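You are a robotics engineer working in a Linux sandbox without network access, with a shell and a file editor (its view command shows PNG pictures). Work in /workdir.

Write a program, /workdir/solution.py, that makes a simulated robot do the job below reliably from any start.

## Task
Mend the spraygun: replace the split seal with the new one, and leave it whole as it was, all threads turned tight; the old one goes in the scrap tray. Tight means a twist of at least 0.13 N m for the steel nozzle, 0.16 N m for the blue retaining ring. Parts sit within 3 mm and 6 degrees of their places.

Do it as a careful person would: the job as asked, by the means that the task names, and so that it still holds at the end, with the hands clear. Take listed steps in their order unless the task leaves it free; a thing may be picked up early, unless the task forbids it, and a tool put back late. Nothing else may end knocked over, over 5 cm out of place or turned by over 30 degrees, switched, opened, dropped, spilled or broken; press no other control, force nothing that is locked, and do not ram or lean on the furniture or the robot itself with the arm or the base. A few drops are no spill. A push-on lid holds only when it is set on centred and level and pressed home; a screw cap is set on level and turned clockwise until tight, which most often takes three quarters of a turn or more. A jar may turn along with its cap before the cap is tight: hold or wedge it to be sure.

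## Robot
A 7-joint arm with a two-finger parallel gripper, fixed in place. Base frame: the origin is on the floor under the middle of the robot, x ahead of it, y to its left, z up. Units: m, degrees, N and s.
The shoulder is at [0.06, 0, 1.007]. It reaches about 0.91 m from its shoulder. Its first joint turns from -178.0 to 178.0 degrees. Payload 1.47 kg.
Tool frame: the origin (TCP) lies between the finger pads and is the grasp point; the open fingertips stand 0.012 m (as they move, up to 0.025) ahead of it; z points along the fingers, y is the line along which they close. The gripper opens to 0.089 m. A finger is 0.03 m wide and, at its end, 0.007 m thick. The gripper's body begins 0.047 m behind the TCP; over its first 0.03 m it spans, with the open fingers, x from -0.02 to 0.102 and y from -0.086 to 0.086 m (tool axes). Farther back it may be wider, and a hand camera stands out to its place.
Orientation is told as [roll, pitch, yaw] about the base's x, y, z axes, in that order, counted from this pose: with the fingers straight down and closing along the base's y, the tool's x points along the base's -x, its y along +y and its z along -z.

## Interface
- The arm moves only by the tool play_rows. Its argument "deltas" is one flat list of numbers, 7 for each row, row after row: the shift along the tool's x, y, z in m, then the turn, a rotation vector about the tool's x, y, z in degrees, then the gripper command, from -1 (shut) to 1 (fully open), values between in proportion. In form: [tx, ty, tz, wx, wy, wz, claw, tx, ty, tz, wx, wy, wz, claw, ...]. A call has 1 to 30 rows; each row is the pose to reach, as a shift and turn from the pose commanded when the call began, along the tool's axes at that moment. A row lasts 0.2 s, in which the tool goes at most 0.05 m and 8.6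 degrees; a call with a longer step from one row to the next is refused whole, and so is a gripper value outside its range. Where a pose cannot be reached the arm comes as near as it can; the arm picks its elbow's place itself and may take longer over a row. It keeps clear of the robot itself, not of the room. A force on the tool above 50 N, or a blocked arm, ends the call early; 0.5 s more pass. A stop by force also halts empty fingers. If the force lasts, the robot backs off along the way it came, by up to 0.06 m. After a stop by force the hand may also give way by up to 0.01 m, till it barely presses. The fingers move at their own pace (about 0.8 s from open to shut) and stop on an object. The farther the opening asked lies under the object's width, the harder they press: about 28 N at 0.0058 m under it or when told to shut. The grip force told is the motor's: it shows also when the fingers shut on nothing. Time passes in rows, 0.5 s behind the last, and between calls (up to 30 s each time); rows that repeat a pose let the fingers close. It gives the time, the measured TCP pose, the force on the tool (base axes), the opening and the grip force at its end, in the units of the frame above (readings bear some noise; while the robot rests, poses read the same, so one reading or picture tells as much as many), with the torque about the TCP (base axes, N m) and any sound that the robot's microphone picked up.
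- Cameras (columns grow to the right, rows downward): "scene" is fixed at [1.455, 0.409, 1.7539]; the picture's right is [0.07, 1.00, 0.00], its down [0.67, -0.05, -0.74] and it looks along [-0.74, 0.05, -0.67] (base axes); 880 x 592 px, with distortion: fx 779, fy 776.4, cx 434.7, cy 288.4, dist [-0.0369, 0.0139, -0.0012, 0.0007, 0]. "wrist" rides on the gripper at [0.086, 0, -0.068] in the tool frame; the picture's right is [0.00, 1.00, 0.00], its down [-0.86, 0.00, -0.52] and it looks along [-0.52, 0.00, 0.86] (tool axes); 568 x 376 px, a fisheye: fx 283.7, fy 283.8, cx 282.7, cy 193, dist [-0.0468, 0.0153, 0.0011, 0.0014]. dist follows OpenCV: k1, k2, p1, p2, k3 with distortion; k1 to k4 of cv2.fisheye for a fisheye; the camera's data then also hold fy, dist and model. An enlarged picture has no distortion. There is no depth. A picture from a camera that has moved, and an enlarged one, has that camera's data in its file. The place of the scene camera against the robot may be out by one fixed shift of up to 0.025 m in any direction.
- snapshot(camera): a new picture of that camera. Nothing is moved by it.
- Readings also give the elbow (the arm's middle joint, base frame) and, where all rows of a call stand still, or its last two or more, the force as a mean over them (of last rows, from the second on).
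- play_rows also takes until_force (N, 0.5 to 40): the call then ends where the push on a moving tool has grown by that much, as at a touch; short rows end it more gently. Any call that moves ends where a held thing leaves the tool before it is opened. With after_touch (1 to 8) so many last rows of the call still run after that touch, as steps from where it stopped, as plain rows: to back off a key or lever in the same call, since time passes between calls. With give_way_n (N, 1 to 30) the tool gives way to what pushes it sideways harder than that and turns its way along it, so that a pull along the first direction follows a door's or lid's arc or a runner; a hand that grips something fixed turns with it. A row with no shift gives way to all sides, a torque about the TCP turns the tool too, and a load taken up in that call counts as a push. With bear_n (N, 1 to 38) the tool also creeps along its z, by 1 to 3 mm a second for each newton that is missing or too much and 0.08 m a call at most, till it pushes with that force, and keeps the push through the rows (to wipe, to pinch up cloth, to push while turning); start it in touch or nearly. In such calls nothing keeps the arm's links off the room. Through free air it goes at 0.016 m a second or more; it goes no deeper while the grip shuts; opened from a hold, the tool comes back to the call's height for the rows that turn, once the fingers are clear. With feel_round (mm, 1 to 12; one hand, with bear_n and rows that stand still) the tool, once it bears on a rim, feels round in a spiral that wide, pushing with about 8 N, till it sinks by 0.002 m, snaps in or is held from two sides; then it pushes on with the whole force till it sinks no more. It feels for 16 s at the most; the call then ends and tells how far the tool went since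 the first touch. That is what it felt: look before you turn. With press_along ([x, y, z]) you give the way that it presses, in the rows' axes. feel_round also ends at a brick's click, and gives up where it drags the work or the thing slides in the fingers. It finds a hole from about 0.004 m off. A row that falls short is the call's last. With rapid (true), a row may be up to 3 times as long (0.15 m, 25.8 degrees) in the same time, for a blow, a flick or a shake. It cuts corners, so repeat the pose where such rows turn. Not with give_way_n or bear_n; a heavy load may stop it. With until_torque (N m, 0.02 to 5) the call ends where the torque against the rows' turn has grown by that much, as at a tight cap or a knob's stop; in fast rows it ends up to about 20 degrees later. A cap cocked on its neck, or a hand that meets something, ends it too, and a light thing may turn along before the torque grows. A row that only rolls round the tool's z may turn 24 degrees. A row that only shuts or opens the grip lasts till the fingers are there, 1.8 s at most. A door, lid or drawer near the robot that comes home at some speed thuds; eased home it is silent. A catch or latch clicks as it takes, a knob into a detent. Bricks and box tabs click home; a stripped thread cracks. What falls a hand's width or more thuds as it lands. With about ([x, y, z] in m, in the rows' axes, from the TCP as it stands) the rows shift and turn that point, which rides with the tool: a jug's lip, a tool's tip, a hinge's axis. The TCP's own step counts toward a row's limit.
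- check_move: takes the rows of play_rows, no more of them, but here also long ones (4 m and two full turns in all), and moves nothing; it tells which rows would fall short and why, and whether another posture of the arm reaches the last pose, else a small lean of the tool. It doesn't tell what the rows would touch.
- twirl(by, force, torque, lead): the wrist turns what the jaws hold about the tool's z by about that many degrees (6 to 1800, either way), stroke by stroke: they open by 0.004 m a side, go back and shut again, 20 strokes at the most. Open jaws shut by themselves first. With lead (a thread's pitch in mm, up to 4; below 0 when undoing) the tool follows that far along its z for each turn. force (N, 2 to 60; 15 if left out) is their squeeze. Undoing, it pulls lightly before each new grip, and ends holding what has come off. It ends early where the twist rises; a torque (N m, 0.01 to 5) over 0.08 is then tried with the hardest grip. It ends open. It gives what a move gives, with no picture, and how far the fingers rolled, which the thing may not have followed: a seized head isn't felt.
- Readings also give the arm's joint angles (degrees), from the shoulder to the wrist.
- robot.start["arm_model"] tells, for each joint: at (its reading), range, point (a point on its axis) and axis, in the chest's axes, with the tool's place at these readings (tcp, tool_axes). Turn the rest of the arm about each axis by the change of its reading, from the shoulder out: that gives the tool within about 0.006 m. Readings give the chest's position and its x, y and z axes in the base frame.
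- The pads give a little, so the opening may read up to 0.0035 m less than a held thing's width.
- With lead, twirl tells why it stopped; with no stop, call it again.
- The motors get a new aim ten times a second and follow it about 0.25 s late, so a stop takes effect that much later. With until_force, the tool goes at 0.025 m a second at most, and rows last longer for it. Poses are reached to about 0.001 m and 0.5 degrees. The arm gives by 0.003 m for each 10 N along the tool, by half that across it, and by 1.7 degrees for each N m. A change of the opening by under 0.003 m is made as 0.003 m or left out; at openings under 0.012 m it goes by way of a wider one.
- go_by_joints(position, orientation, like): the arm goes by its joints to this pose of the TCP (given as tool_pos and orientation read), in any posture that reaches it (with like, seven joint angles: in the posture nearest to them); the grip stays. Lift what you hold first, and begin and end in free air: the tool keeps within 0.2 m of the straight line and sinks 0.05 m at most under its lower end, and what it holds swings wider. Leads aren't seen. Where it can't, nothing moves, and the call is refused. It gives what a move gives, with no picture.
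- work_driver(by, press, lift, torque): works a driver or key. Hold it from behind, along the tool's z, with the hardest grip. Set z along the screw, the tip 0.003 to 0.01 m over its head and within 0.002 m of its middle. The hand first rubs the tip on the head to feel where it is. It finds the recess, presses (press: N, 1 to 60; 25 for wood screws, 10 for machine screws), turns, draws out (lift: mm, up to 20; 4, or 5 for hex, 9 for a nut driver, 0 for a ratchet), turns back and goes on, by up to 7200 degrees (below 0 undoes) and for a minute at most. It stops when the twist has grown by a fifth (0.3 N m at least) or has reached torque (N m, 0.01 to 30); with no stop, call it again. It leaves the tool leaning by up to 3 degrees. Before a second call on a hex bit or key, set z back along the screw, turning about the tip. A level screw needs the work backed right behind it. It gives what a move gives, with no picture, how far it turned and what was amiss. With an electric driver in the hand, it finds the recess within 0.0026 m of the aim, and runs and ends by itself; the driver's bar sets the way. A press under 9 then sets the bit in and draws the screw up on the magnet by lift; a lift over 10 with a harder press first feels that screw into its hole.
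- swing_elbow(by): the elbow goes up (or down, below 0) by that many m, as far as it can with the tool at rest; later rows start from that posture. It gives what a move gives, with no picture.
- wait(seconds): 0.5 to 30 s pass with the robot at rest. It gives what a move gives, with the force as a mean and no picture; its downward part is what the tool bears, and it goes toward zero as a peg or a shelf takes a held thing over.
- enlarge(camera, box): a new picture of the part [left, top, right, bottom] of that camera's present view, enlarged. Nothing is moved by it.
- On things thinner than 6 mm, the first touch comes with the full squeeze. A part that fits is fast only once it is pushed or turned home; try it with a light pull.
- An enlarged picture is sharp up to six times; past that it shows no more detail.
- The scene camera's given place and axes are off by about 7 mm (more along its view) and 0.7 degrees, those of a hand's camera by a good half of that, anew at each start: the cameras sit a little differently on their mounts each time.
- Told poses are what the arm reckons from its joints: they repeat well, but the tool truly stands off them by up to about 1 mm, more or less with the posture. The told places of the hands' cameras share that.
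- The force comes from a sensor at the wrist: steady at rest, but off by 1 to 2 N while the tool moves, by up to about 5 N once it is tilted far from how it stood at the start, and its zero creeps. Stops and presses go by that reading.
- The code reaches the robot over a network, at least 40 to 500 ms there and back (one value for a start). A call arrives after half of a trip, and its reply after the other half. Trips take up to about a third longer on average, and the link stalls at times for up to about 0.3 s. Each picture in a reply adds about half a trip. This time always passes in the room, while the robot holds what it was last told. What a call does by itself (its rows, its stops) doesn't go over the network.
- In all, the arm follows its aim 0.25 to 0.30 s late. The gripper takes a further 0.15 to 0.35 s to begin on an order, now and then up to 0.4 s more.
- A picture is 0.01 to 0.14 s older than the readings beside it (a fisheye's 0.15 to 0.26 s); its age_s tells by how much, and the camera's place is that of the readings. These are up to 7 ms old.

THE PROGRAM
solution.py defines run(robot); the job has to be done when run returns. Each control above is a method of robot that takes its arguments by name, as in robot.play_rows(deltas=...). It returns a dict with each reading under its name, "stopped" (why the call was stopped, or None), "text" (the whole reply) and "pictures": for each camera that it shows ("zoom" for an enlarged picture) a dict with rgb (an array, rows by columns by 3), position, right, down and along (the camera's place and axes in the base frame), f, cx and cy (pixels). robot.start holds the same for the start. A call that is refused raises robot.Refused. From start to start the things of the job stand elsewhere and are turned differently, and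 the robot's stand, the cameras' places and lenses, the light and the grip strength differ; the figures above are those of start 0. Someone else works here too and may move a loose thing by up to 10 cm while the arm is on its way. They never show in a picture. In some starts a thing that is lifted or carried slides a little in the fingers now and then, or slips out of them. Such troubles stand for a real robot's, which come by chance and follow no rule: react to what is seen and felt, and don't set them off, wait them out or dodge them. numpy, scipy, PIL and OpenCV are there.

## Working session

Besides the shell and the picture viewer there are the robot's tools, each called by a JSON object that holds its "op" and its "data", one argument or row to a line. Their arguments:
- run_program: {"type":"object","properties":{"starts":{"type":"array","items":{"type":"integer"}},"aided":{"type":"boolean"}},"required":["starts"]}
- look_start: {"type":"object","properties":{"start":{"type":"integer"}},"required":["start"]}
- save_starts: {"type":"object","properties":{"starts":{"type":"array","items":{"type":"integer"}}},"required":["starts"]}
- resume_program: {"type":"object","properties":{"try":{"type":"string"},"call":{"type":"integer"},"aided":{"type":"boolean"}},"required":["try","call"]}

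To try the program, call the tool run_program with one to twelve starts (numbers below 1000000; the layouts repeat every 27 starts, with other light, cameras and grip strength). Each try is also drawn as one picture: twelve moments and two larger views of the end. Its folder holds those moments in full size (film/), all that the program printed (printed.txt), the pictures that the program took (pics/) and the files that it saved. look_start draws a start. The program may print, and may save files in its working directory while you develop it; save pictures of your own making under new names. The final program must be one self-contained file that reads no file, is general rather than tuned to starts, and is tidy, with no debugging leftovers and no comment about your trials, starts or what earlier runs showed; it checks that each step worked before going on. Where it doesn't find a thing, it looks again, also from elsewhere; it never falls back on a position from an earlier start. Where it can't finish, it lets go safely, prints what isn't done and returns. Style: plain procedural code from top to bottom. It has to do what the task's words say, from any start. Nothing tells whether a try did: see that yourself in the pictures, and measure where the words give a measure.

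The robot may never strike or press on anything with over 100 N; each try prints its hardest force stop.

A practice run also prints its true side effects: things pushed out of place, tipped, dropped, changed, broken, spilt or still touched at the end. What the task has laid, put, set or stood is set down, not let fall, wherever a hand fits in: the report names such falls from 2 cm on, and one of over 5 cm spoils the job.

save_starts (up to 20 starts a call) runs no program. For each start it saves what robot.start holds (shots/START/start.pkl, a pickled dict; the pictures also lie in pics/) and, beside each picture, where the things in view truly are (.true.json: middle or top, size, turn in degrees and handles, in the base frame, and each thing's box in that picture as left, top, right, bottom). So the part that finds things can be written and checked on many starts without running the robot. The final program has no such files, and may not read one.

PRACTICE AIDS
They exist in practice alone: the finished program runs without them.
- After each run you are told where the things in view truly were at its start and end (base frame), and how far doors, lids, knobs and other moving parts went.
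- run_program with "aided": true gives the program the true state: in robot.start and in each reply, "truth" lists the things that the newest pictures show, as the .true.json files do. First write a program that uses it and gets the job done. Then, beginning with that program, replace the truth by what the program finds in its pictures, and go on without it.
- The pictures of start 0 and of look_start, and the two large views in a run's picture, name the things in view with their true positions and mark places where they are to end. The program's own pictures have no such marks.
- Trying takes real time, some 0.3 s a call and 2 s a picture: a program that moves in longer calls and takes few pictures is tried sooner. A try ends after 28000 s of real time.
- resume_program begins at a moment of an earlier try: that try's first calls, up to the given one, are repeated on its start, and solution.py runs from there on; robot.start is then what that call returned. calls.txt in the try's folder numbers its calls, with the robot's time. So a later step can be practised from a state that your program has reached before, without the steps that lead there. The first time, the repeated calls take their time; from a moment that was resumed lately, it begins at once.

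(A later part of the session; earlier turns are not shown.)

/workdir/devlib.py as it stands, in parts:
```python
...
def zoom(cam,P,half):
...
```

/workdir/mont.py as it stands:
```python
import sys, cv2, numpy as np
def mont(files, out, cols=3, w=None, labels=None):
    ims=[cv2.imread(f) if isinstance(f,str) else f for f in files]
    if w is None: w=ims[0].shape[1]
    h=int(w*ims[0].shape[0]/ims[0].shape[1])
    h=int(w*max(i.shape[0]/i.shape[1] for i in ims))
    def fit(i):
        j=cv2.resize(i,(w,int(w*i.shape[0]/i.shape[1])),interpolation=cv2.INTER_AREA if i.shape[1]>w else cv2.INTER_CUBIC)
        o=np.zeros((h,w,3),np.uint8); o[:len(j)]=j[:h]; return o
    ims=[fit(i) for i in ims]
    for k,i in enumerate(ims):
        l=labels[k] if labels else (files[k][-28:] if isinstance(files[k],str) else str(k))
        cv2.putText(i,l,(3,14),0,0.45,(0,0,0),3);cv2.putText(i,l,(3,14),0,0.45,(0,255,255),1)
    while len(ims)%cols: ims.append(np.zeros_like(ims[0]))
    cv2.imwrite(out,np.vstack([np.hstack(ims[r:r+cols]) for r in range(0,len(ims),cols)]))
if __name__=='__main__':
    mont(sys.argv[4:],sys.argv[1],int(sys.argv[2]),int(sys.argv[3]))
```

{"op": "run_program", "data": {
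  "starts": [0,8,15,19],
  "aided": true
}}

```text
start 0: the program ran to its end; ended at 58 s after 42 calls; force stops 0; side effects: none; picture: runs/015_start0/film.png
truly, at the start (base frame, m): new seal middle [0.486, 0.574, 0.744], turned -114.0 degrees; brass air cap middle [0.368, 0.594, 0.911], turned -45.0 degrees; blue retaining ring middle [0.368, 0.594, 0.883], turned -45.0 degrees; scrap tray top [0.252, 0.492, 0.744], turned -77.0 degrees; leaflet middle [0.671, 0.222, 0.873], turned -39.0 degrees
truly, at the end (base frame, m): new seal middle [0.486, 0.574, 0.744], turned -114.0 degrees; brass air cap middle [0.368, 0.594, 0.911], turned -45.0 degrees; steel nozzle middle [0.368, 0.594, 0.905], turned -45.0 degrees; blue retaining ring middle [0.368, 0.594, 0.883], turned -45.0 degrees; scrap tray top [0.252, 0.492, 0.744], turned -77.0 degrees; scrap tray middle [0.252, 0.492, 0.751], turned -77.0 degrees; folded white shorts middle [0.614, 0.837, 0.764], turned 136.0 degrees; folded white shorts middle [0.609, 0.851, 0.748], turned 134.0 degrees
3] F=[-0.2, 0.0, -0.1] M=[-0.01, -0.03, 0.01] w=0.0888 g=0.1 j7=0.1  
[64.8, -3.1, -2.0, 90.3, -0.1, 92.9, 0.1]
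[3] move t=5.9 p=[0.3462, 0.5491, 1.0906] o=[0.0, -0.1, -117.3] F=[-0.2, 0.0, 0.1] M=[0.0, -0.03, 0.0] w=0.0888 g=0.1 j7=-0.5  
[4] move t=7.6 p=[0.3676, 0.5945, 1.0099] o=[0.0, -0.1, -117.3] F=[0.1, 0.1, -0.2] M=[-0.01, 0.01, 0.0] w=0.0888 g=0.1 j7=-0.2  
[5] move t=11.9 p=[0.3683, 0.594, 1.0105] o=[0.2, -0.2, 17.4] F=[-0.2, 0.2, -0.1] M=[-0.03, -0.03, 0.0] w=0.0888 g=0.1 j7=-130.2  
zoom 7 wrist 1331.6 (568, 568, 3)
[8] move t=15.8 p=[0.3683, 0.5942, 1.0095] o=[0.1, -0.1, -72.3] F=[0.0, 0.3, -0.2] M=[-0.06, 0.0, 0.0] w=0.0888 g=0.0 j7=-43.3  
zoom 10 wrist 1331.6 (568, 568, 3)
[11] move t=19.7 p=[0.3676, 0.594, 1.0104] o=[-0.1, -0.1, -162.4] F=[-0.1, 0.2, -0.1] M=[-0.03, -0.01, 0.01] w=0.0888 g=0.2 j7=44.0  
zoom 13 wrist 1343.5 (568, 568, 3)
[14] move t=23.6 p=[0.3683, 0.5943, 1.0096] o=[0.2, 0.1, 107.4] F=[-0.3, 0.1, 0.1] M=[-0.03, -0.04, 0.0] w=0.0888 g=0.1 j7=131.5  
zoom 16 wrist 1331.6 (568, 568, 3)
[17] move t=25.4 p=[0.3679, 0.5928, 0.9601] o=[0.2, 0.1, 107.5] F=[0.0, 0.0, -0.1] M=[0.0, 0.0, 0.0] w=0.0888 g=0.0 j7=130.3  
zoom 19 wrist 1034.9 (568, 568, 3)
[20] move t=30.1 p=[0.3678, 0.5947, 0.9604] o=[-0.1, 0.3, -132.2] F=[-0.1, 0.2, -0.2] M=[-0.04, -0.02, 0.0] w=0.0888 g=0.1 j7=15.2  
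zoom 22 wrist 1034.0 (568, 568, 3)
[23] move t=34.8 p=[0.3681, 0.5945, 0.9598] o=[0.1, -0.2, -12.2] F=[-0.2, 0.2, -0.1] M=[-0.03, -0.02, 0.0] w=0.0888 g=0.1 j7=-98.7  
zoom 25 wrist 1021.0 (568, 568, 3)
[51.9, 46.1, 21.4, 53.4, -15.5, 82.7, -98.7]
zoom 27 scene 3227.1 (587, 880, 3)
[28] move t=40.0 p=[0.3681, 0.5932, 0.9795] o=[-0.1, -0.1, -117.5] F=[-0.2, -0.2, -0.5] M=[0.02, -0.03, 0.0] w=0.0888 g=0.2 j7=1.6  
[29] move t=41.3 p=[0.3384, 0.6141, 0.9804] o=[-0.1, -0.1, -117.5] F=[-0.1, -0.1, -0.2] M=[0.0, -0.03, 0.0] w=0.0888 g=0.0 j7=4.6  
ERR [[-0.1, 0.5, -0.2], [-0.3, -0.6, -0.1], [0.1, 0.5, 0.4], [0.2, 0.3, -0.1]]
[34] move t=47.2 p=[0.3577, 0.6142, 0.9804] o=[-0.2, 0.1, -117.4] F=[-0.2, 0.2, -0.3] M=[-0.03, -0.03, 0.01] w=0.0888 g=0.1 j7=2.8  
ERR [[0.2, -1.0, -0.5], [0.5, 0.6, 0.3], [-0.6, -0.6, 0.2], [0.5, 0.3, 0.0]]
[39] move t=53.0 p=[0.3768, 0.6112, 0.9778] o=[0.0, 0.3, -117.4] F=[0.3, -0.3, 0.7] M=[0.04, 0.04, 0.01] w=0.0888 g=0.0 j7=0.8  {'out of reach, approached as far as the arm can': 'row 1 (row 1: the arm is stretched; short by 0.005 m and 0.0 degrees)'}
ERR [[-1.1, -0.4, -1.7], [0.2, -0.5, 0.9], [-0.2, -0.2, -0.6], [-0.1, -0.3, -0.5]]

start 8: the program ran to its end; ended at 57 s after 42 calls; force stops 0; side effects: none; picture: runs/015_start8/film.png
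truly, at the start (base frame, m): new seal middle [0.068, 0.671, 0.744], turned 32.0 degrees; brass air cap middle [0.191, 0.629, 0.911], turned -45.0 degrees; blue retaining ring middle [0.191, 0.629, 0.883], turned -45.0 degrees; scrap tray top [0.106, 0.519, 0.744], turned -29.0 degrees; leaflet middle [0.347, 0.3, 0.873], turned -49.0 degrees
truly, at the end (base frame, m): new seal middle [0.068, 0.671, 0.744], turned 32.0 degrees; brass air cap middle [0.191, 0.629, 0.911], turned -45.0 degrees; steel nozzle middle [0.191, 0.629, 0.905], turned -45.0 degrees; blue retaining ring middle [0.191, 0.629, 0.883], turned -45.0 degrees; scrap tray top [0.106, 0.519, 0.744], turned -29.0 degrees; scrap tray middle [0.106, 0.519, 0.751], turned -29.0 degrees; leaflet middle [0.347, 0.3, 0.873], turned -49.0 degrees; folded white shorts middle [0.437, 0.872, 0.764], turned 136.0 degrees; folded white shorts middle [0.432, 0.887, 0.748], turned 134.0 degrees
[2]  t=3.5 p=[0.1512, 0.4409, 1.1499] o=[0.0, -0.2, -101.5] F=[-0.1, 0.3, -0.4] M=[-0.05, -0.01, 0.0] w=0.0888 g=0.0 j7=-0.4  
[71.6, -3.0, 6.4, 90.1, 0.3, 93.1, -0.4]
[3] move t=5.7 p=[0.1876, 0.6065, 1.0906] o=[-0.1, 0.0, -101.6] F=[-0.1, 0.1, -0.4] M=[-0.01, -0.01, 0.0] w=0.0888 g=0.1 j7=1.6  
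[4] move t=7.2 p=[0.1909, 0.6289, 1.0097] o=[-0.1, 0.0, -101.6] F=[-0.1, 0.7, -0.1] M=[-0.11, -0.02, 0.0] w=0.0888 g=0.0 j7=2.1  
[5] move t=11.6 p=[0.1911, 0.629, 1.0106] o=[0.0, -0.3, 33.1] F=[0.1, 0.6, 0.2] M=[-0.09, 0.01, 0.0] w=0.0888 g=0.1 j7=-126.0  
zoom 7 wrist 1331.6 (568, 568, 3)
[8] move t=15.4 p=[0.1915, 0.6288, 1.0095] o=[-0.1, -0.2, -56.7] F=[0.3, 0.2, -0.1] M=[-0.02, 0.03, 0.0] w=0.0888 g=0.1 j7=-41.0  
zoom 10 wrist 1331.6 (568, 568, 3)
[11] move t=19.3 p=[0.1908, 0.6293, 1.0108] o=[-0.3, -0.3, -147.0] F=[-0.2, 0.6, 0.2] M=[-0.1, -0.04, 0.0] w=0.0888 g=0.1 j7=45.5  
zoom 13 wrist 1342.0 (568, 568, 3)
[14] move t=23.2 p=[0.1908, 0.6291, 1.01] o=[-0.1, -0.1, 123.4] F=[0.0, 0.4, 0.4] M=[-0.06, 0.0, 0.0] w=0.0888 g=0.0 j7=131.5  
zoom 16 wrist 1331.6 (568, 568, 3)
[17] move t=25.1 p=[0.1908, 0.6288, 0.9594] o=[0.1, 0.1, 123.5] F=[0.1, 0.4, -0.1] M=[-0.06, 0.02, -0.01] w=0.0888 g=0.0 j7=130.1  
zoom 19 wrist 1027.0 (568, 568, 3)
[20] move t=29.6 p=[0.1916, 0.6285, 0.9601] o=[0.3, 0.2, -116.9] F=[-0.4, 0.1, 0.2] M=[-0.02, -0.05, 0.01] w=0.0888 g=0.0 j7=17.3  
zoom 22 wrist 1034.9 (568, 568, 3)
[23] move t=34.3 p=[0.191, 0.6293, 0.9607] o=[-0.1, 0.1, 3.3] F=[-0.5, 0.4, 0.1] M=[-0.07, -0.07, 0.0] w=0.0888 g=0.1 j7=-97.1  
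zoom 25 wrist 1028.8 (568, 568, 3)
[62.5, 38.7, 25.3, 66.6, -15.8, 78.1, -97.1]
zoom 27 scene 3994.4 (587, 880, 3)
[28] move t=39.6 p=[0.1913, 0.6291, 0.9795] o=[-0.1, 0.1, -101.8] F=[0.2, 0.4, 0.2] M=[-0.06, 0.03, 0.01] w=0.0888 g=0.1 j7=2.7  
[29] move t=41.0 p=[0.1609, 0.6494, 0.9798] o=[-0.1, 0.0, -101.7] F=[0.4, 0.2, 0.1] M=[-0.03, 0.07, 0.0] w=0.0888 g=0.0 j7=5.7  
ERR [[-0.7, -0.3, 0.1], [0.3, -0.4, 0.5], [0.3, 0.7, -0.6], [0.1, -0.6, 0.2]]
[34] move t=47.0 p=[0.1809, 0.6485, 0.9797] o=[0.0, -0.1, -101.8] F=[0.1, 0.5, -0.4] M=[-0.06, 0.02, 0.0] w=0.0888 g=0.1 j7=4.0  
ERR [[0.1, 0.8, 0.5], [-0.4, -0.3, 0.1], [-0.4, 0.7, -0.8], [0.6, -0.6, 0.3]]
[39] move t=52.7 p=[0.2006, 0.6495, 0.9802] o=[0.1, -0.2, -101.8] F=[0.2, 0.6, 0.0] M=[-0.1, 0.04, 0.0] w=0.0888 g=0.1 j7=2.4  
ERR [[0.3, -0.3, 0.3], [0.1, -0.4, -0.9], [-0.5, 0.3, 0.1], [0.5, -0.1, 0.2]]

start 15: the program ran to its end; ended at 50 s after 42 calls; force stops 0; side effects: none; picture: runs/015_start15/film.png
truly, at the start (base frame, m): new seal middle [0.555, 0.079, 0.744], turned -12.0 degrees; brass air cap middle [0.58, -0.04, 0.911], turned -90.0 degrees; steel nozzle middle [0.58, -0.04, 0.905], turned -90.0 degrees; blue retaining ring middle [0.58, -0.04, 0.883], turned -90.0 degrees; scrap tray top [0.622, -0.197, 0.744], turned -76.0 degrees
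truly, at the end (base frame, m): new seal middle [0.555, 0.079, 0.744], turned -12.0 degrees; brass air cap middle [0.58, -0.04, 0.911], turned -90.0 degrees; steel nozzle middle [0.58, -0.04, 0.905], turned -90.0 degrees; blue retaining ring middle [0.58, -0.04, 0.883], turned -90.0 degrees; scrap tray top [0.622, -0.197, 0.744], turned -76.0 degrees; scrap tray middle [0.622, -0.197, 0.751], turned -76.0 degrees; folded white shorts middle [0.925, -0.043, 0.764], turned 91.0 degrees; folded white shorts middle [0.933, -0.029, 0.748], turned 89.0 degrees
[2]  t=3.5 p=[0.509, -0.0349, 1.1494] o=[0.0, -0.2, 175.4] F=[-0.1, -0.1, 0.0] M=[0.01, -0.01, 0.0] w=0.0889 g=0.1 j7=0.3  
[-1.5, -3.1, -2.8, 90.3, -0.1, 93.0, 0.3]
[3] move t=5.0 p=[0.5794, -0.0398, 1.09] o=[0.0, -0.2, 175.6] F=[-0.1, -0.1, -0.2] M=[0.01, -0.01, 0.0] w=0.0889 g=0.1 j7=-0.2  
[4] move t=6.4 p=[0.5804, -0.0397, 1.0104] o=[0.0, -0.2, 175.6] F=[0.0, -0.2, 0.2] M=[0.03, -0.01, 0.0] w=0.0889 g=0.1 j7=-0.2  
[5] move t=10.6 p=[0.5803, -0.0402, 1.0102] o=[0.3, -0.1, -49.3] F=[-0.1, 0.4, 0.1] M=[-0.05, 0.0, 0.0] w=0.0889 g=0.1 j7=-134.5  
zoom 7 wrist 1331.6 (568, 568, 3)
[8] move t=14.0 p=[0.5801, -0.0396, 1.0103] o=[0.2, -0.1, -139.5] F=[0.0, 0.0, 0.1] M=[0.01, 0.0, 0.0] w=0.0889 g=0.1 j7=-44.6  
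zoom 10 wrist 1345.0 (568, 568, 3)
[11] move t=17.4 p=[0.58, -0.0402, 1.0101] o=[0.2, -0.2, 130.6] F=[-0.1, -0.1, -0.2] M=[0.02, -0.02, 0.0] w=0.0889 g=0.0 j7=44.4  
zoom 13 wrist 1345.0 (568, 568, 3)
[14] move t=20.8 p=[0.5799, -0.0402, 1.0102] o=[0.1, -0.2, 40.7] F=[-0.2, 0.0, 0.1] M=[0.0, -0.03, 0.0] w=0.0889 g=0.0 j7=133.4  
zoom 16 wrist 1331.6 (568, 568, 3)
[17] move t=22.2 p=[0.5803, -0.04, 0.9597] o=[-0.2, 0.0, 40.3] F=[-0.2, 0.2, 0.3] M=[-0.02, -0.03, 0.01] w=0.0889 g=0.1 j7=133.9  
zoom 19 wrist 1027.9 (568, 568, 3)
[20] move t=26.4 p=[0.5799, -0.04, 0.9594] o=[0.1, 0.0, 160.9] F=[0.0, -0.1, 0.1] M=[0.02, -0.01, 0.0] w=0.0889 g=0.1 j7=14.5  
zoom 22 wrist 1027.0 (568, 568, 3)
[23] move t=30.4 p=[0.5798, -0.0399, 0.9606] o=[0.2, 0.0, -79.6] F=[-0.4, 0.0, 0.2] M=[0.0, -0.06, 0.0] w=0.0889 g=0.1 j7=-104.0  
zoom 25 wrist 1036.7 (568, 568, 3)
[-10.4, 10.0, 6.5, 105.9, -1.2, 64.0, -104.0]
zoom 27 scene 2150.9 (587, 880, 3)
[28] move t=34.6 p=[0.5799, -0.0394, 0.9801] o=[0.1, -0.1, 175.7] F=[0.0, 0.2, 0.4] M=[-0.03, 0.0, 0.0] w=0.0889 g=0.0 j7=-0.1  
[29] move t=35.8 p=[0.5505, -0.0201, 0.9794] o=[0.1, 0.0, 175.8] F=[0.1, -0.1, 0.0] M=[0.02, 0.01, 0.0] w=0.0889 g=0.0 j7=2.0  
ERR [[-0.4, -0.5, -0.3], [-0.3, -0.2, 1.2], [0.2, 0.4, -0.5], [0.2, 0.3, -0.4]]
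[34] move t=41.1 p=[0.5698, -0.0205, 0.9807] o=[-0.3, -0.2, 175.9] F=[0.0, 0.0, 0.4] M=[-0.01, -0.01, 0.0] w=0.0889 g=0.1 j7=1.5  
ERR [[-0.1, -0.1, -0.1], [-0.1, -0.2, -0.1], [-0.1, 0.1, 0.0], [0.0, 0.2, 0.0]]
[39] move t=46.2 p=[0.5906, -0.0197, 0.9806] o=[0.1, 0.2, 175.5] F=[0.1, 0.2, 0.3] M=[-0.03, 0.02, 0.0] w=0.0889 g=0.1 j7=2.4  
ERR [[-0.7, -0.7, 0.0], [0.2, -0.1, -1.0], [0.2, 0.1, 0.4], [0.2, 0.0, 0.3]]

start 19: the program ran to its end; ended at 59 s after 42 calls; force stops 0; side effects: none; picture: runs/015_start19/film.png
truly, at the start (base frame, m): new seal middle [0.56, 0.195, 0.744], turned -161.0 degrees; brass air cap middle [0.63, 0.31, 0.911], turned -90.0 degrees; blue retaining ring middle [0.63, 0.31, 0.883], turned -90.0 degrees; scrap tray top [0.497, 0.396, 0.744], turned -59.0 degrees; leaflet middle [0.548, -0.084, 0.873], turned -105.0 degrees
truly, at the end (base frame, m): new seal middle [0.56, 0.195, 0.744], turned -161.0 degrees; brass air cap middle [0.63, 0.31, 0.911], turned -90.0 degrees; steel nozzle middle [0.63, 0.31, 0.905], turned -90.0 degrees; blue retaining ring middle [0.63, 0.31, 0.883], turned -90.0 degrees; scrap tray top [0.497, 0.396, 0.744], turned -59.0 degrees; scrap tray middle [0.497, 0.396, 0.751], turned -59.0 degrees; folded white shorts middle [0.976, 0.307, 0.764], turned 91.0 degrees; folded white shorts middle [0.983, 0.321, 0.748], turned 89.0 degrees; leaflet middle [0.548, -0.084, 0.873], turned -105.0 degrees
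[2]  t=3.6 p=[0.4553, 0.216, 1.1495] o=[0.3, 0.0, -151.3] F=[-0.1, -0.1, 0.0] M=[0.02, -0.03, 0.0] w=0.0889 g=0.0 j7=-0.1  
[25.7, -3.2, 3.0, 90.4, -0.1, 92.8, -0.1]
[3] move t=6.0 p=[0.6044, 0.295, 1.0909] o=[0.2, 0.0, -151.4] F=[0.0, -0.3, 0.2] M=[0.04, -0.01, 0.0] w=0.0889 g=0.1 j7=0.8  
[4] move t=7.5 p=[0.6302, 0.3101, 1.0092] o=[0.2, 0.0, -151.4] F=[0.1, 0.0, -0.1] M=[0.01, 0.02, 0.0] w=0.0889 g=0.1 j7=0.0  
[5] move t=11.9 p=[0.6299, 0.3098, 1.0101] o=[0.3, 0.0, -16.6] F=[-0.2, -0.1, -0.1] M=[0.01, -0.03, 0.0] w=0.0889 g=0.0 j7=-128.8  
zoom 7 wrist 1333.1 (568, 568, 3)
[8] move t=15.9 p=[0.6301, 0.3099, 1.0104] o=[-0.1, -0.1, -106.4] F=[0.0, -0.2, -0.1] M=[0.01, -0.01, -0.01] w=0.0889 g=0.1 j7=-42.8  
zoom 10 wrist 1343.5 (568, 568, 3)
[11] move t=19.9 p=[0.6302, 0.3103, 1.01] o=[-0.2, -0.1, 163.8] F=[-0.2, 0.0, -0.2] M=[0.0, -0.02, 0.0] w=0.0889 g=0.0 j7=43.1  
zoom 13 wrist 1331.6 (568, 568, 3)
[14] move t=23.9 p=[0.6302, 0.3097, 1.0098] o=[-0.1, 0.1, 73.4] F=[-0.1, -0.2, -0.1] M=[0.02, -0.01, 0.0] w=0.0889 g=0.0 j7=129.8  
zoom 16 wrist 1343.5 (568, 568, 3)
[17] move t=25.9 p=[0.6292, 0.3107, 0.9601] o=[-0.1, 0.1, 73.5] F=[0.0, -0.1, -0.1] M=[0.02, -0.01, 0.01] w=0.0889 g=0.0 j7=129.2  
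zoom 19 wrist 1027.9 (568, 568, 3)
[20] move t=30.7 p=[0.6302, 0.3094, 0.96] o=[0.1, 0.0, -166.8] F=[0.1, 0.0, -0.2] M=[-0.01, 0.01, 0.0] w=0.0889 g=0.1 j7=14.9  
zoom 22 wrist 1028.8 (568, 568, 3)
[23] move t=35.5 p=[0.6303, 0.3109, 0.9595] o=[-0.1, 0.1, -46.2] F=[-0.1, 0.2, 0.0] M=[-0.02, -0.02, 0.0] w=0.0889 g=0.1 j7=-99.2  
zoom 25 wrist 1018.4 (568, 568, 3)
[16.9, 39.6, 19.4, 64.0, -12.4, 78.4, -99.2]
zoom 27 scene 2098.8 (587, 880, 3)
[28] move t=41.0 p=[0.63, 0.3095, 0.9803] o=[-0.1, 0.2, -151.5] F=[0.1, 0.1, -0.2] M=[0.0, 0.02, 0.0] w=0.0889 g=0.1 j7=0.7  
[29] move t=42.4 p=[0.5996, 0.3296, 0.9796] o=[0.0, -0.4, -151.4] F=[0.0, 0.0, -0.2] M=[0.0, 0.0, 0.01] w=0.0889 g=0.0 j7=3.8  
ERR [[0.6, 0.2, 0.4], [-0.3, -0.7, 0.6], [-0.1, 0.9, -0.3], [0.5, 0.3, 0.0]]
[34] move t=48.4 p=[0.6195, 0.3297, 0.9808] o=[-0.1, 0.2, -151.9] F=[0.0, 0.1, -0.1] M=[-0.02, 0.0, 0.0] w=0.0889 g=0.0 j7=3.3  
ERR [[0.1, -0.4, -0.6], [0.1, -0.3, -0.5], [0.1, -0.2, 0.5], [0.4, 0.8, -0.6]]
[39] move t=54.4 p=[0.6394, 0.3296, 0.9801] o=[-0.1, 0.2, -151.4] F=[-0.4, -0.2, -0.1] M=[0.03, -0.05, 0.01] w=0.0889 g=0.0 j7=1.8  
ERR [[-0.3, -0.1, -0.3], [0.6, 0.4, 1.1], [-0.2, -0.1, -0.1], [-0.2, -0.3, -0.5]]
```

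```bash
cd /workdir; ls runs/015_start8/pics | grep png | paste -sd' '; cat runs/015_start8/pics/007_zoom.json 2>/dev/null| head -c 600; python3 mont.py v/a.png 4 440 $(for s in 0 8 15; do ls runs/015_start$s/pics/*wrist.png | sed -n 2,5p; done)
```

```text
000_scene.png 000_wrist.png 007_wrist.png 008_zoom.png 010_wrist.png 011_zoom.png 014_wrist.png 015_zoom.png 017_wrist.png 018_zoom.png 021_wrist.png 022_zoom.png 024_wrist.png 025_zoom.png 028_wrist.png 029_zoom.png 030_scene.png 031_zoom.png
```

View /workdir/v/a.png

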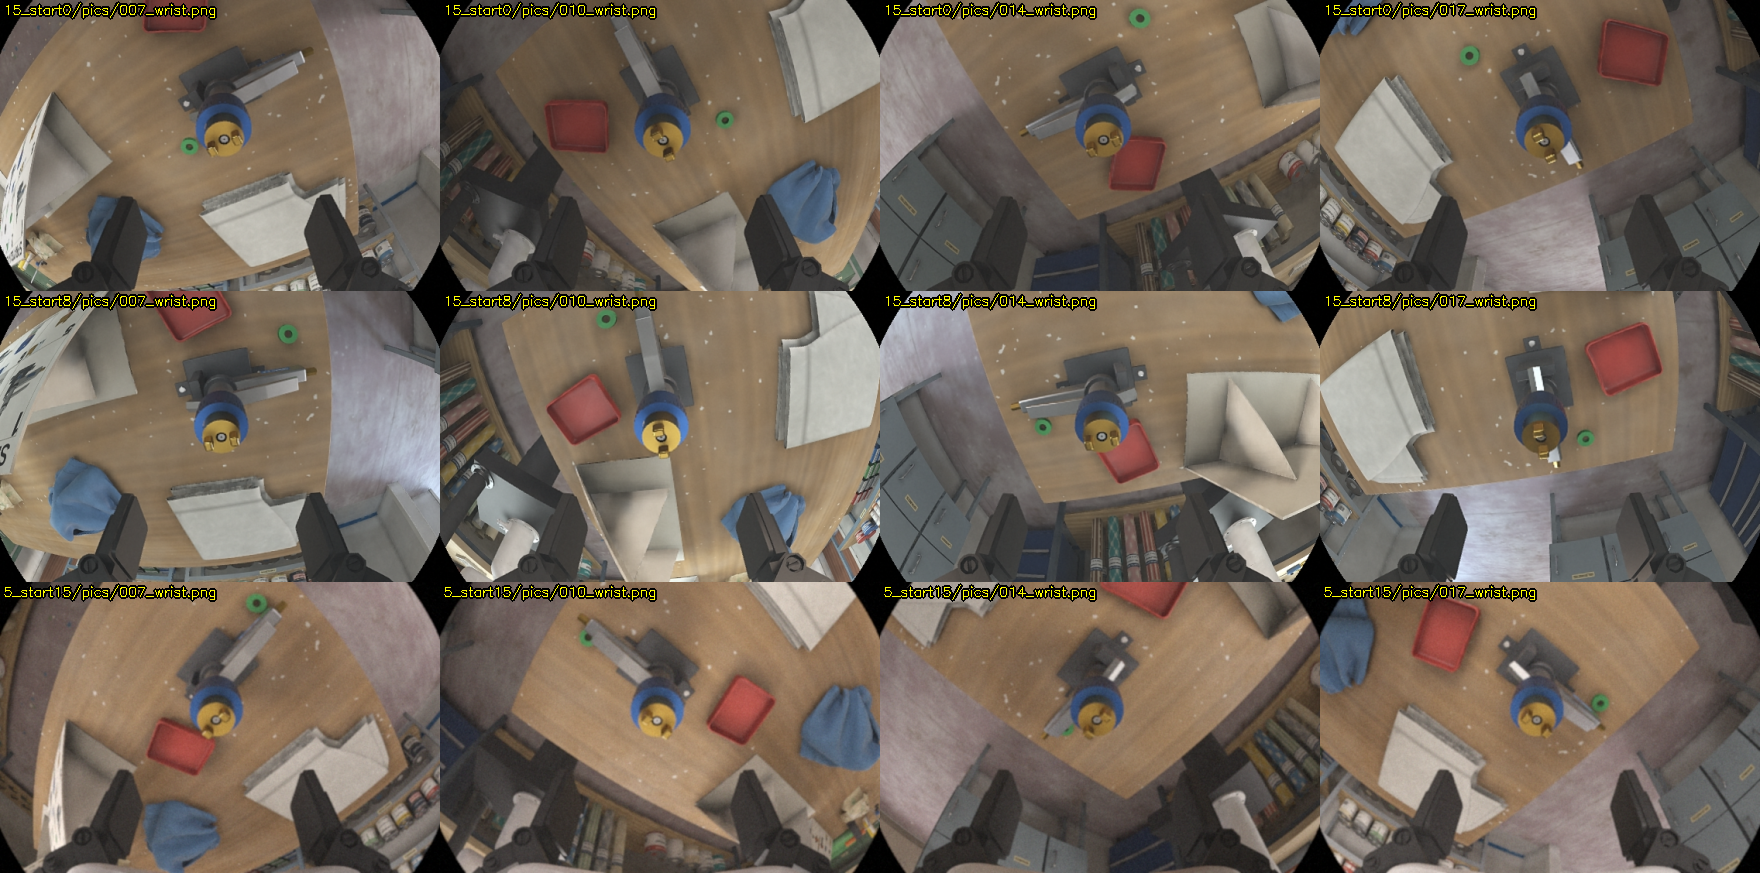

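```bash
cd /workdir; mkdir -p src; cat > src/p2_camera.py <<'E'
# ---------------------------------------------------------------- cameras

def make_view(picture, correction=None):
    """A picture with its camera's place and axes; correction is the measured error of the mount."""
    axes = np.column_stack([picture['right'], picture['down'], picture['along']]).astype(float)
    view = dict(picture, told_axes=axes, told_place=np.array(picture['position'], float))
    view['log'] = np.log(picture['rgb'].astype(np.float32) + 12)
    return corrected(view, np.zeros(6) if correction is None else correction)


def corrected(view, correction):
    return dict(view, place=view['told_place'] + view['told_axes'] @ correction[:3],
                axes=view['told_axes'] @ Rotation.from_rotvec(correction[3:]).as_matrix())


def project(view, points):
    """Pixels of points of the base frame; what lies behind the camera goes far outside."""
    q = (np.asarray(points, float) - view['place']) @ view['axes']
    depth = np.maximum(q[..., 2], 1e-4)
    x, y = q[..., 0] / depth, q[..., 1] / depth
    r2 = x * x + y * y
    k = view.get('dist')
    if view.get('model') == 'fisheye':
        r = np.sqrt(r2) + 1e-12
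        a = np.arctan(r)
        s = a * a
        gain = a * (1 + s * (k[0] + s * (k[1] + s * (k[2] + s * k[3])))) / r
        x, y = x * gain, y * gain
    elif k is not None:
        r2 = np.minimum(r2, 4)
        gain = 1 + r2 * (k[0] + r2 * (k[1] + r2 * k[4]))
        x, y = (x * gain + 2 * k[2] * x * y + k[3] * (r2 + 2 * x * x),
                y * gain + 2 * k[3] * x * y + k[2] * (r2 + 2 * y * y))
    pixels = np.stack([view['cx'] + view['f'] * x, view['cy'] + view.get('fy', view['f']) * y], -1)
    return np.where(q[..., 2:] > 0.005, pixels, -1e4)


def rays(view, pixels):
    """Unit directions, in the base frame, through these pixels."""
    matrix = np.array([[view['f'], 0, view['cx']], [0, view.get('fy', view['f']), view['cy']], [0, 0, 1.0]])
    pixels = np.asarray(pixels, float).reshape(-1, 1, 2)
    undo = cv2.fisheye.undistortPoints if view.get('model') == 'fisheye' else cv2.undistortPoints
    flat = undo(pixels, matrix, np.array(view.get('dist', np.zeros(4)), float)).reshape(-1, 2)
    return unit(np.column_stack([flat, np.ones(len(flat))]) @ view['axes'].T)


def sample(image, pixels, outside=0.0):
    """The image's values at these pixels."""
    flat = np.clip(pixels, -9, 9000).reshape(-1, 2).astype(np.float32)
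    padded = np.vstack([flat, np.zeros((-len(flat) % 512, 2), np.float32)]).reshape(-1, 512, 2)
    got = cv2.remap(image, padded, None, cv2.INTER_LINEAR, borderValue=(outside,) * 4)
    return got.reshape((-1,) + image.shape[2:])[:len(flat)].reshape(pixels.shape[:-1] + image.shape[2:])


def in_picture(view, pixels, margin=2):
    height, width = view['rgb'].shape[:2]
    return np.all((pixels >= margin) & (pixels < [width - 1 - margin, height - 1 - margin]), -1)
E
cat > src/p3_fit.py <<'E'
# ---------------------------------------------------------------- outlines of turned parts

def frame_of(pose):
    """A pose is the middle of a part's foot and its lean as a rotation vector about base x and y."""
    return Rotation.from_rotvec([pose[3], pose[4], 0]).as_matrix()


def placed(pose, points):
    return points @ frame_of(pose).T + pose[:3]


def stacked(*layers):
    """One shape made of (shape, height of its foot) layers."""
    return dict(drums=[(r, low + z, high + z) for s, z in layers for r, low, high in s['drums']],
                rims=[(r, at + z) for s, z in layers for r, at in s['rims']])


def outline(shape, pose, view, blocks=()):
    """The shape's edges that the camera sees, as points and tangents in the shape's own frame."""
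    eye = (view['place'] - pose[:3]) @ frame_of(pose)
    points, tangents = [], []
    for r, z in shape['rims'] + [(r, z) for r, low, high in shape['drums'] for z in (low, high)]:
        a = np.linspace(0, 2 * np.pi, int(12 + r * 3600), endpoint=False)
        points.append(np.column_stack([r * np.cos(a), r * np.sin(a), np.full(len(a), z)]))
        tangents.append(np.column_stack([-np.sin(a), np.cos(a), 0 * a]))
    for r, low, high in shape['drums']:
        if np.hypot(eye[0], eye[1]) > 1.2 * r:
            z = np.arange(low + 0.0015, high - 0.001, 0.002)
            for side in (-1, 1):
                a = np.arctan2(eye[1], eye[0]) + side * np.arccos(r / np.hypot(eye[0], eye[1]))
                points.append(np.column_stack([np.full(len(z), r * np.cos(a)), np.full(len(z), r * np.sin(a)), z]))
                tangents.append(np.tile([0, 0, 1.0], (len(z), 1)))
    points, tangents = np.vstack(points), np.vstack(tangents)
    sight = points[:, None] + unit(eye - points)[:, None] * np.arange(0.0007, 0.07, 0.0007)[:, None]
    radius = np.hypot(sight[..., 0], sight[..., 1])
    hidden = np.zeros(len(points), bool)
    for r, low, high in shape['drums']:
        hidden |= ((radius < r - 0.0001) & (sight[..., 2] > low) & (sight[..., 2] < high)).any(1)
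    for centre, axes, half in blocks:
        hidden |= (np.abs((placed(pose, sight) - centre) @ axes) < half).all(2).any(1)
    seen = ~hidden & in_picture(view, project(view, placed(pose, points)), 4)
    return points[seen], tangents[seen]


def edge_normals(view, pose, points, tangents):
    pixels = project(view, placed(pose, points))
    along = unit(project(view, placed(pose, points + 1e-4 * tangents)) - pixels)
    return pixels, np.column_stack([-along[:, 1], along[:, 0]])


def pixel_size(view, point):
    """Pixels per metre at this point."""
    return view['f'] / max(0.02, (point - view['place']) @ view['axes'][:, 2])


def edge_scores(view, pose, points, tangents, shifts, blur):
    """How well the outline lies on edges of the picture after each of these shifts, from 0 to 1."""
    sigma = max(0.7, blur * pixel_size(view, pose[:3]))
    smooth = cv2.GaussianBlur(view['log'], (0, 0), sigma)
    normals = edge_normals(view, pose, points, tangents)[1].astype(np.float32)
    pixels = project(view, placed(pose, points)[None] + shifts[:, None])
    across = sum(sample(cv2.Sobel(smooth, -1, 1 - i, i, scale=sigma / 8), pixels) * normals[:, i, None] for i in (0, 1))
    strength = np.linalg.norm(across, axis=-1)
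    return (strength / (strength + 0.05)).mean(1)


def find_edges(view, pose, points, tangents, reach):
    """For each outline point the nearest clear edge across it: its pixel, the normal and a weight."""
    pixels, normals = edge_normals(view, pose, points, tangents)
    span = max(2.5, reach * pixel_size(view, pose[:3]))
    steps = np.arange(-np.ceil(span) - 1, np.ceil(span) + 1.1, 0.5)
    sideways = np.column_stack([normals[:, 1], -normals[:, 0]])
    probes = pixels[:, None] + normals[:, None] * steps[:, None]
    profile = np.mean([sample(view['log'], probes + k * sideways[:, None]) for k in (-3, -1.5, 0, 1.5, 3)], 0)
    slope = np.linalg.norm(ndimage.gaussian_filter1d(profile, 2.0, axis=1, order=1, mode='nearest'), axis=2) * 2
    peak = (slope[:, 1:-1] >= slope[:, :-2]) & (slope[:, 1:-1] > slope[:, 2:])
    merit = np.sqrt(slope[:, 1:-1]) * peak * np.exp(-(steps[1:-1] / span) ** 2)
    row, best = np.arange(len(points)), merit.argmax(1) + 1
    before, top, after = slope[row, best - 1], slope[row, best], slope[row, best + 1]
    offset = steps[best] + 0.25 * np.clip((before - after) / np.minimum(before - 2 * top + after, -1e-9), -1, 1)
    weight = np.clip((top - 0.012) / 0.03, 0, 1) * (merit.max(1) > 0) * in_picture(view, pixels, span)
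    return pixels + normals * offset[:, None], normals, weight


def edge_gaps(view, pose, points, edges):
    """The distances, in metres at the part, of the outline from the edges found."""
    pixels, normals, _ = edges
    return ((project(view, placed(pose, points)) - pixels) * normals).sum(1) / pixel_size(view, pose[:3])


def agreement(view, pose, points, tangents):
    """The share of the outline that lies right on an edge."""
    edges = find_edges(view, pose, points, tangents, 0.0006)
    limit = max(0.0003, 0.8 / pixel_size(view, pose[:3]))
    return float(np.mean((np.abs(edge_gaps(view, pose, points, edges)) < limit) & (edges[2] > 0.1)))


def grid_shifts(directions, reaches, steps):
    """Shifts on a grid along these directions."""
    ticks = [np.arange(-int(r / s), int(r / s) + 1) * s for r, s in zip(reaches, steps)]
    return np.stack(np.meshgrid(*ticks), -1).reshape(-1, len(ticks)) @ np.asarray(directions, float)


def slide(view, shape, pose, shifts, blur, blocks=()):
    """The pose after the shift that lays the outline best on the picture's edges."""
    points, tangents = outline(shape, pose, view, blocks)
    if len(points) < 20:
        return pose
    thin = max(1, len(points) // 140)
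    scores = edge_scores(view, pose, points[::thin], tangents[::thin], shifts, blur)
    return pose + np.r_[shifts[scores.argmax()], 0, 0]


def fit_pose(views, shape, pose, freedom, blocks=()):
    """Fits the outline to the pictures; each row of freedom is a likely change of the pose.

    Gives the pose and the share of its outline that lies on edges."""
    freedom = np.asarray(freedom, float)
    x = np.zeros(len(freedom))
    for reach in (0.0015, 0.001, 0.0006, 0.0004):
        now = pose + x @ freedom
        lines = [outline(shape, now, v, blocks) for v in views]
        if min(len(points) for points, _ in lines) < 20:
            return now, 0.0
        edges = [find_edges(v, now, *line, reach) for v, line in zip(views, lines)]

        def misfit(y):
            gaps = [edge_gaps(v, pose + y @ freedom, line[0], e) * np.sqrt(e[2]) for v, line, e in zip(views, lines, edges)]
            return np.r_[np.concatenate(gaps) / (0.3 * reach), 0.5 * y]

        x = least_squares(misfit, x, loss='cauchy', max_nfev=15).x
    now = pose + x @ freedom
    return now, float(np.mean([agreement(v, now, *line) for v, line in zip(views, lines)]))


def fit_mount(views, shape, pose):
    """Fits the place of an upright shape and the wrist camera's mount error to views from several sides."""
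    spread = np.r_[0.02, 0.02, 0.02, 0.004, 0.004, 0.004, 0.01, 0.01, 0.01]
    x = np.zeros(9)

    def state(y):
        return pose + np.r_[(y * spread)[:3], 0, 0], [corrected(v, (y * spread)[3:]) for v in views]

    for reach in (None, 0.001, 0.0006, 0.0004):
        now, seen = state(x)
        if reach is None:
            reach, alone = 0.0005, [locate_alone(v, shape, now) for v in seen]
        else:
            alone = [now] * len(seen)
        lines = [outline(shape, p, v) for v, p in zip(seen, alone)]
        if min(len(points) for points, _ in lines) < 20:
            return now, np.zeros(6), 0.0
        edges = [find_edges(v, p, *line, reach) for v, p, line in zip(seen, alone, lines)]

        def misfit(y):
            there, cameras = state(y)
            gaps = [edge_gaps(v, there, line[0], e) * np.sqrt(e[2]) for v, line, e in zip(cameras, lines, edges)]
            return np.r_[np.concatenate(gaps) / (0.3 * reach), y]

        x = least_squares(misfit, x, loss='soft_l1' if alone[0] is not now else 'cauchy', max_nfev=40).x
    now, seen = state(x)
    return now, (x * spread)[3:], float(np.mean([agreement(v, now, *line) for v, line in zip(seen, lines)]))


def locate_alone(view, shape, pose, reach=0.014):
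    """The upright shape's place as one picture shows it, searched across and along the line of sight."""
    sight = unit(pose[:3] - view['place'])
    right = unit(np.cross(view['axes'][:, 1], sight))
    ways = np.array([right, np.cross(sight, right), sight])
    far = np.linalg.norm(pose[:3] - view['place'])
    pose = slide(view, shape, pose, grid_shifts(ways, (reach, reach, 0.12 * far), (0.001, 0.001, 0.04 * far)), 0.0007)
    freedom = np.column_stack([ways * [[0.004], [0.004], [0.05 * far]], np.zeros((3, 2))])
    return fit_pose([view], shape, pose, freedom)[0]
E
cat > src/p1_head.py <<'E'
import cv2
import numpy as np
from scipy import ndimage
from scipy.optimize import least_squares
from scipy.spatial.transform import Rotation

def unit(v):
    return v / (np.linalg.norm(v, axis=-1, keepdims=True) + 1e-12)

RING = dict(drums=[(0.0245, 0, 0.033)], rims=[(0.0166, 0.033)])
CAP = dict(drums=[(0.019, 0, 0.003), (0.016, 0.003, 0.025)], rims=[(0.0045, 0.025)])
NOZZLE = dict(drums=[(0.0115, 0, 0.013)], rims=[(0.0083, 0.013), (0.003, 0.0235)])
BAFFLE = dict(drums=[(0.017, 0, 0.010)], rims=[(0.0065, 0.010)])
SEAL = dict(drums=[(0.015, 0, 0.008)], rims=[(0.0065, 0.008)])
E
cat > vt.py <<'E'
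import json,glob,os
for f in sorted(glob.glob('/workdir/src/p*.py')): exec(compile(open(f).read(),f,'exec'))
from mont import mont
def load(f,corr=None):
    j=json.load(open(f[:-4]+'.json')); j['rgb']=cv2.imread(f)[:,:,::-1].copy(); return make_view(j,corr)
def draw(view,shape,pose,blocks=(),im=None,col=(0,0,255)):
    im=view['rgb'][:,:,::-1].copy() if im is None else im
    p,t=outline(shape,pose,view,blocks)
    for u,v in project(view,placed(pose,p)): cv2.circle(im,(int(u*16),int(v*16)),20,col,-1,cv2.LINE_AA,4)
    return im
E
cat > t1.py <<'E'
from vt import *
import time
np.set_printoptions(precision=4,suppress=True)
NOSE=stacked((RING,0),(CAP,0.026))
ims=[]
for s,G in [(0,(0.368,0.594)),(8,(0.191,0.629)),(15,(0.58,-0.04)),(19,(0.63,0.31))]:
    fs=sorted(glob.glob(f'runs/015_start{s}/pics/*zoom.png'))[:7]
    V=[load(f) for f in fs]
    t=time.time()
    p,c,q=fit_mount(V,NOSE,np.array([G[0]+0.004,G[1]-0.003,0.867+0.005,0,0]))
    print(s,(p[:3]-[*G,0.867])*1000,c[:3]*1000,np.degrees(c[3:]),q,time.time()-t)
    V=[corrected(v,c) for v in V]
    ims+=[draw(V[i],NOSE,p) for i in (1,5)]
mont(ims,'v/a.png',4,400)
E
cat $(ls runs/015_start8/pics/*zoom.json|head -1); python3 t1.py
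```

```text
{"position": [0.1179, 0.5821, 1.0776], "right": [-0.5446, 0.8387, -0.0], "down": [0.7155, 0.4645, 0.5218], "along": [0.4376, 0.2841, -0.8531], "f": 1331.6, "cx": 289.8, "cy": 422.2, "age_s": 0.221}0 [ -0.0005   0.4821 -16.8836] [ -4.8118 -10.1999  20.6931] [ 0.1998  0.281  -0.3233] 0.8044064697291464 1.4919061660766602
8 [ -0.0221   0.6567 -20.7332] [  6.2513 -16.4621  16.6915] [ 0.3554 -2.6065  3.8007] 0.7846646400268389 1.5314252376556396
15 [ -0.4157  -0.2039 -36.1374] [ -3.462  -16.9145  27.0838] [ 0.5152  1.6951 -3.4615] 0.7892006735316724 1.547455072402954
19 [-0.4709 -0.6213  6.7313] [-2.798   6.1211 -0.7204] [ 0.1247  0.7683 -1.4098] 0.8194163642591213 1.4423625469207764
```

View /workdir/v/a.png

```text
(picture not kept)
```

```bash
cd /workdir; ls src runs | paste -sd' '; python3 - <<'E'
s=open('src/p3_fit.py').read()
s=s.replace("""            return np.r_[np.concatenate(gaps) / (0.3 * reach), y]

        x = least_squares(misfit, x, loss='soft_l1' if alone[0] is not now else 'cauchy', max_nfev=40).x""","""            return np.r_[robust(np.concatenate(gaps) / (0.3 * reach), first), 2.5 * y]

        x = least_squares(misfit, x, max_nfev=40).x""")
s=s.replace("""        if reach is None:
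            reach, alone""","""        first = reach is None
        if first:
            reach, alone""")
s=s.replace("""return np.r_[np.concatenate(gaps) / (0.3 * reach), 0.5 * y]

        x = least_squares(misfit, x, loss='cauchy', max_nfev=15).x""","""return np.r_[robust(np.concatenate(gaps) / (0.3 * reach)), y]

        x = least_squares(misfit, x, max_nfev=20).x""")
s=s.replace("def fit_pose(","""def robust(errors, mild=False):
    \"\"\"Errors squeezed so that a stray edge counts for little.\"\"\"
    size = 2 * (np.sqrt(1 + errors ** 2) - 1) if mild else np.log1p(errors ** 2)
    return np.sign(errors) * np.sqrt(size)


def fit_pose(""",1)
open('src/p3_fit.py','w').write(s)
E
cat > t2.py <<'E'
from vt import *
np.set_printoptions(precision=3,suppress=True,linewidth=150)
# measure the nose's dimensions: each rim's own radius/height after the joint fit
NOSE=stacked((RING,0),(CAP,0.026))
for s,G in [(0,(0.368,0.594)),(8,(0.191,0.629)),(15,(0.58,-0.04)),(19,(0.63,0.31))]:
    fs=sorted(glob.glob(f'runs/015_start{s}/pics/*zoom.png'))[:7]
    V=[load(f) for f in fs]
    p,c,q=fit_mount(V,NOSE,np.array([G[0]+0.004,G[1]-0.003,0.867+0.005,0,0]))
    print(s,(p[:3]-[*G,0.867])*1000,c[:3]*1000,np.degrees(c[3:]),round(q,2))
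    V=[corrected(v,c) for v in V]
    out=[]
    for r,z in [(0.0245,0),(0.0245,0.033),(0.0166,0.033),(0.016,0.051),(0.0045,0.051)]:
        D=[]
        for v in V:
            P,T=outline(NOSE,p,v); m=(abs(np.hypot(P[:,0],P[:,1])-r)<1e-6)&(abs(P[:,2]-z)<1e-6)
            D.append((v,P[m],find_edges(v,p,P[m],T[m],0.0008)))
        f=lambda y:np.concatenate([edge_gaps(v,p,P*[1+y[0]/1000/r,1+y[0]/1000/r,1]+[0,0,y[1]/1000],e)*np.sqrt(e[2]) for v,P,e in D])/1e-4
        y=least_squares(f,[0,0],loss='cauchy').x; out.append(np.array([r,z])*1000+y)
    print('   ',*out)
E
python3 t2.py
```

```text
runs: 003_start3 004_start3 005_start3 006_start3 007_start3 008_start3 009_start3 010_start3 011_start3 012_start3 013_start3 014_start3 015_start0 015_start15 015_start19 015_start8  src: p1_head.py p2_camera.py p3_fit.py
0 [0.034 0.503 1.435] [-4.318 -0.788  4.844] [ 0.179  0.115 -0.031] 0.81
    [24.572  0.513] [24.529 33.458] [16.62  33.546] [16.026 50.653] [ 4.689 50.646]
8 [-0.054  0.67  -5.522] [-0.629 -8.998  3.556] [ 0.265 -0.4    0.146] 0.77
    [24.558  0.497] [24.54  33.379] [16.644 33.546] [16.042 50.716] [ 4.679 50.721]
15 [-0.5   -0.201 -5.887] [ 2.049 -1.819  1.038] [ 0.362 -0.147 -0.238] 0.74
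    [24.464  0.12 ] [24.533 33.268] [16.644 33.404] [16.074 50.499] [ 4.616 50.564]
19 [-0.482 -0.625  4.397] [-0.717  4.776  1.296] [ 0.102  0.018 -0.19 ] 0.81
    [24.589  0.45 ] [24.499 33.337] [16.624 33.534] [16.016 50.579] [ 4.604 50.653]
```

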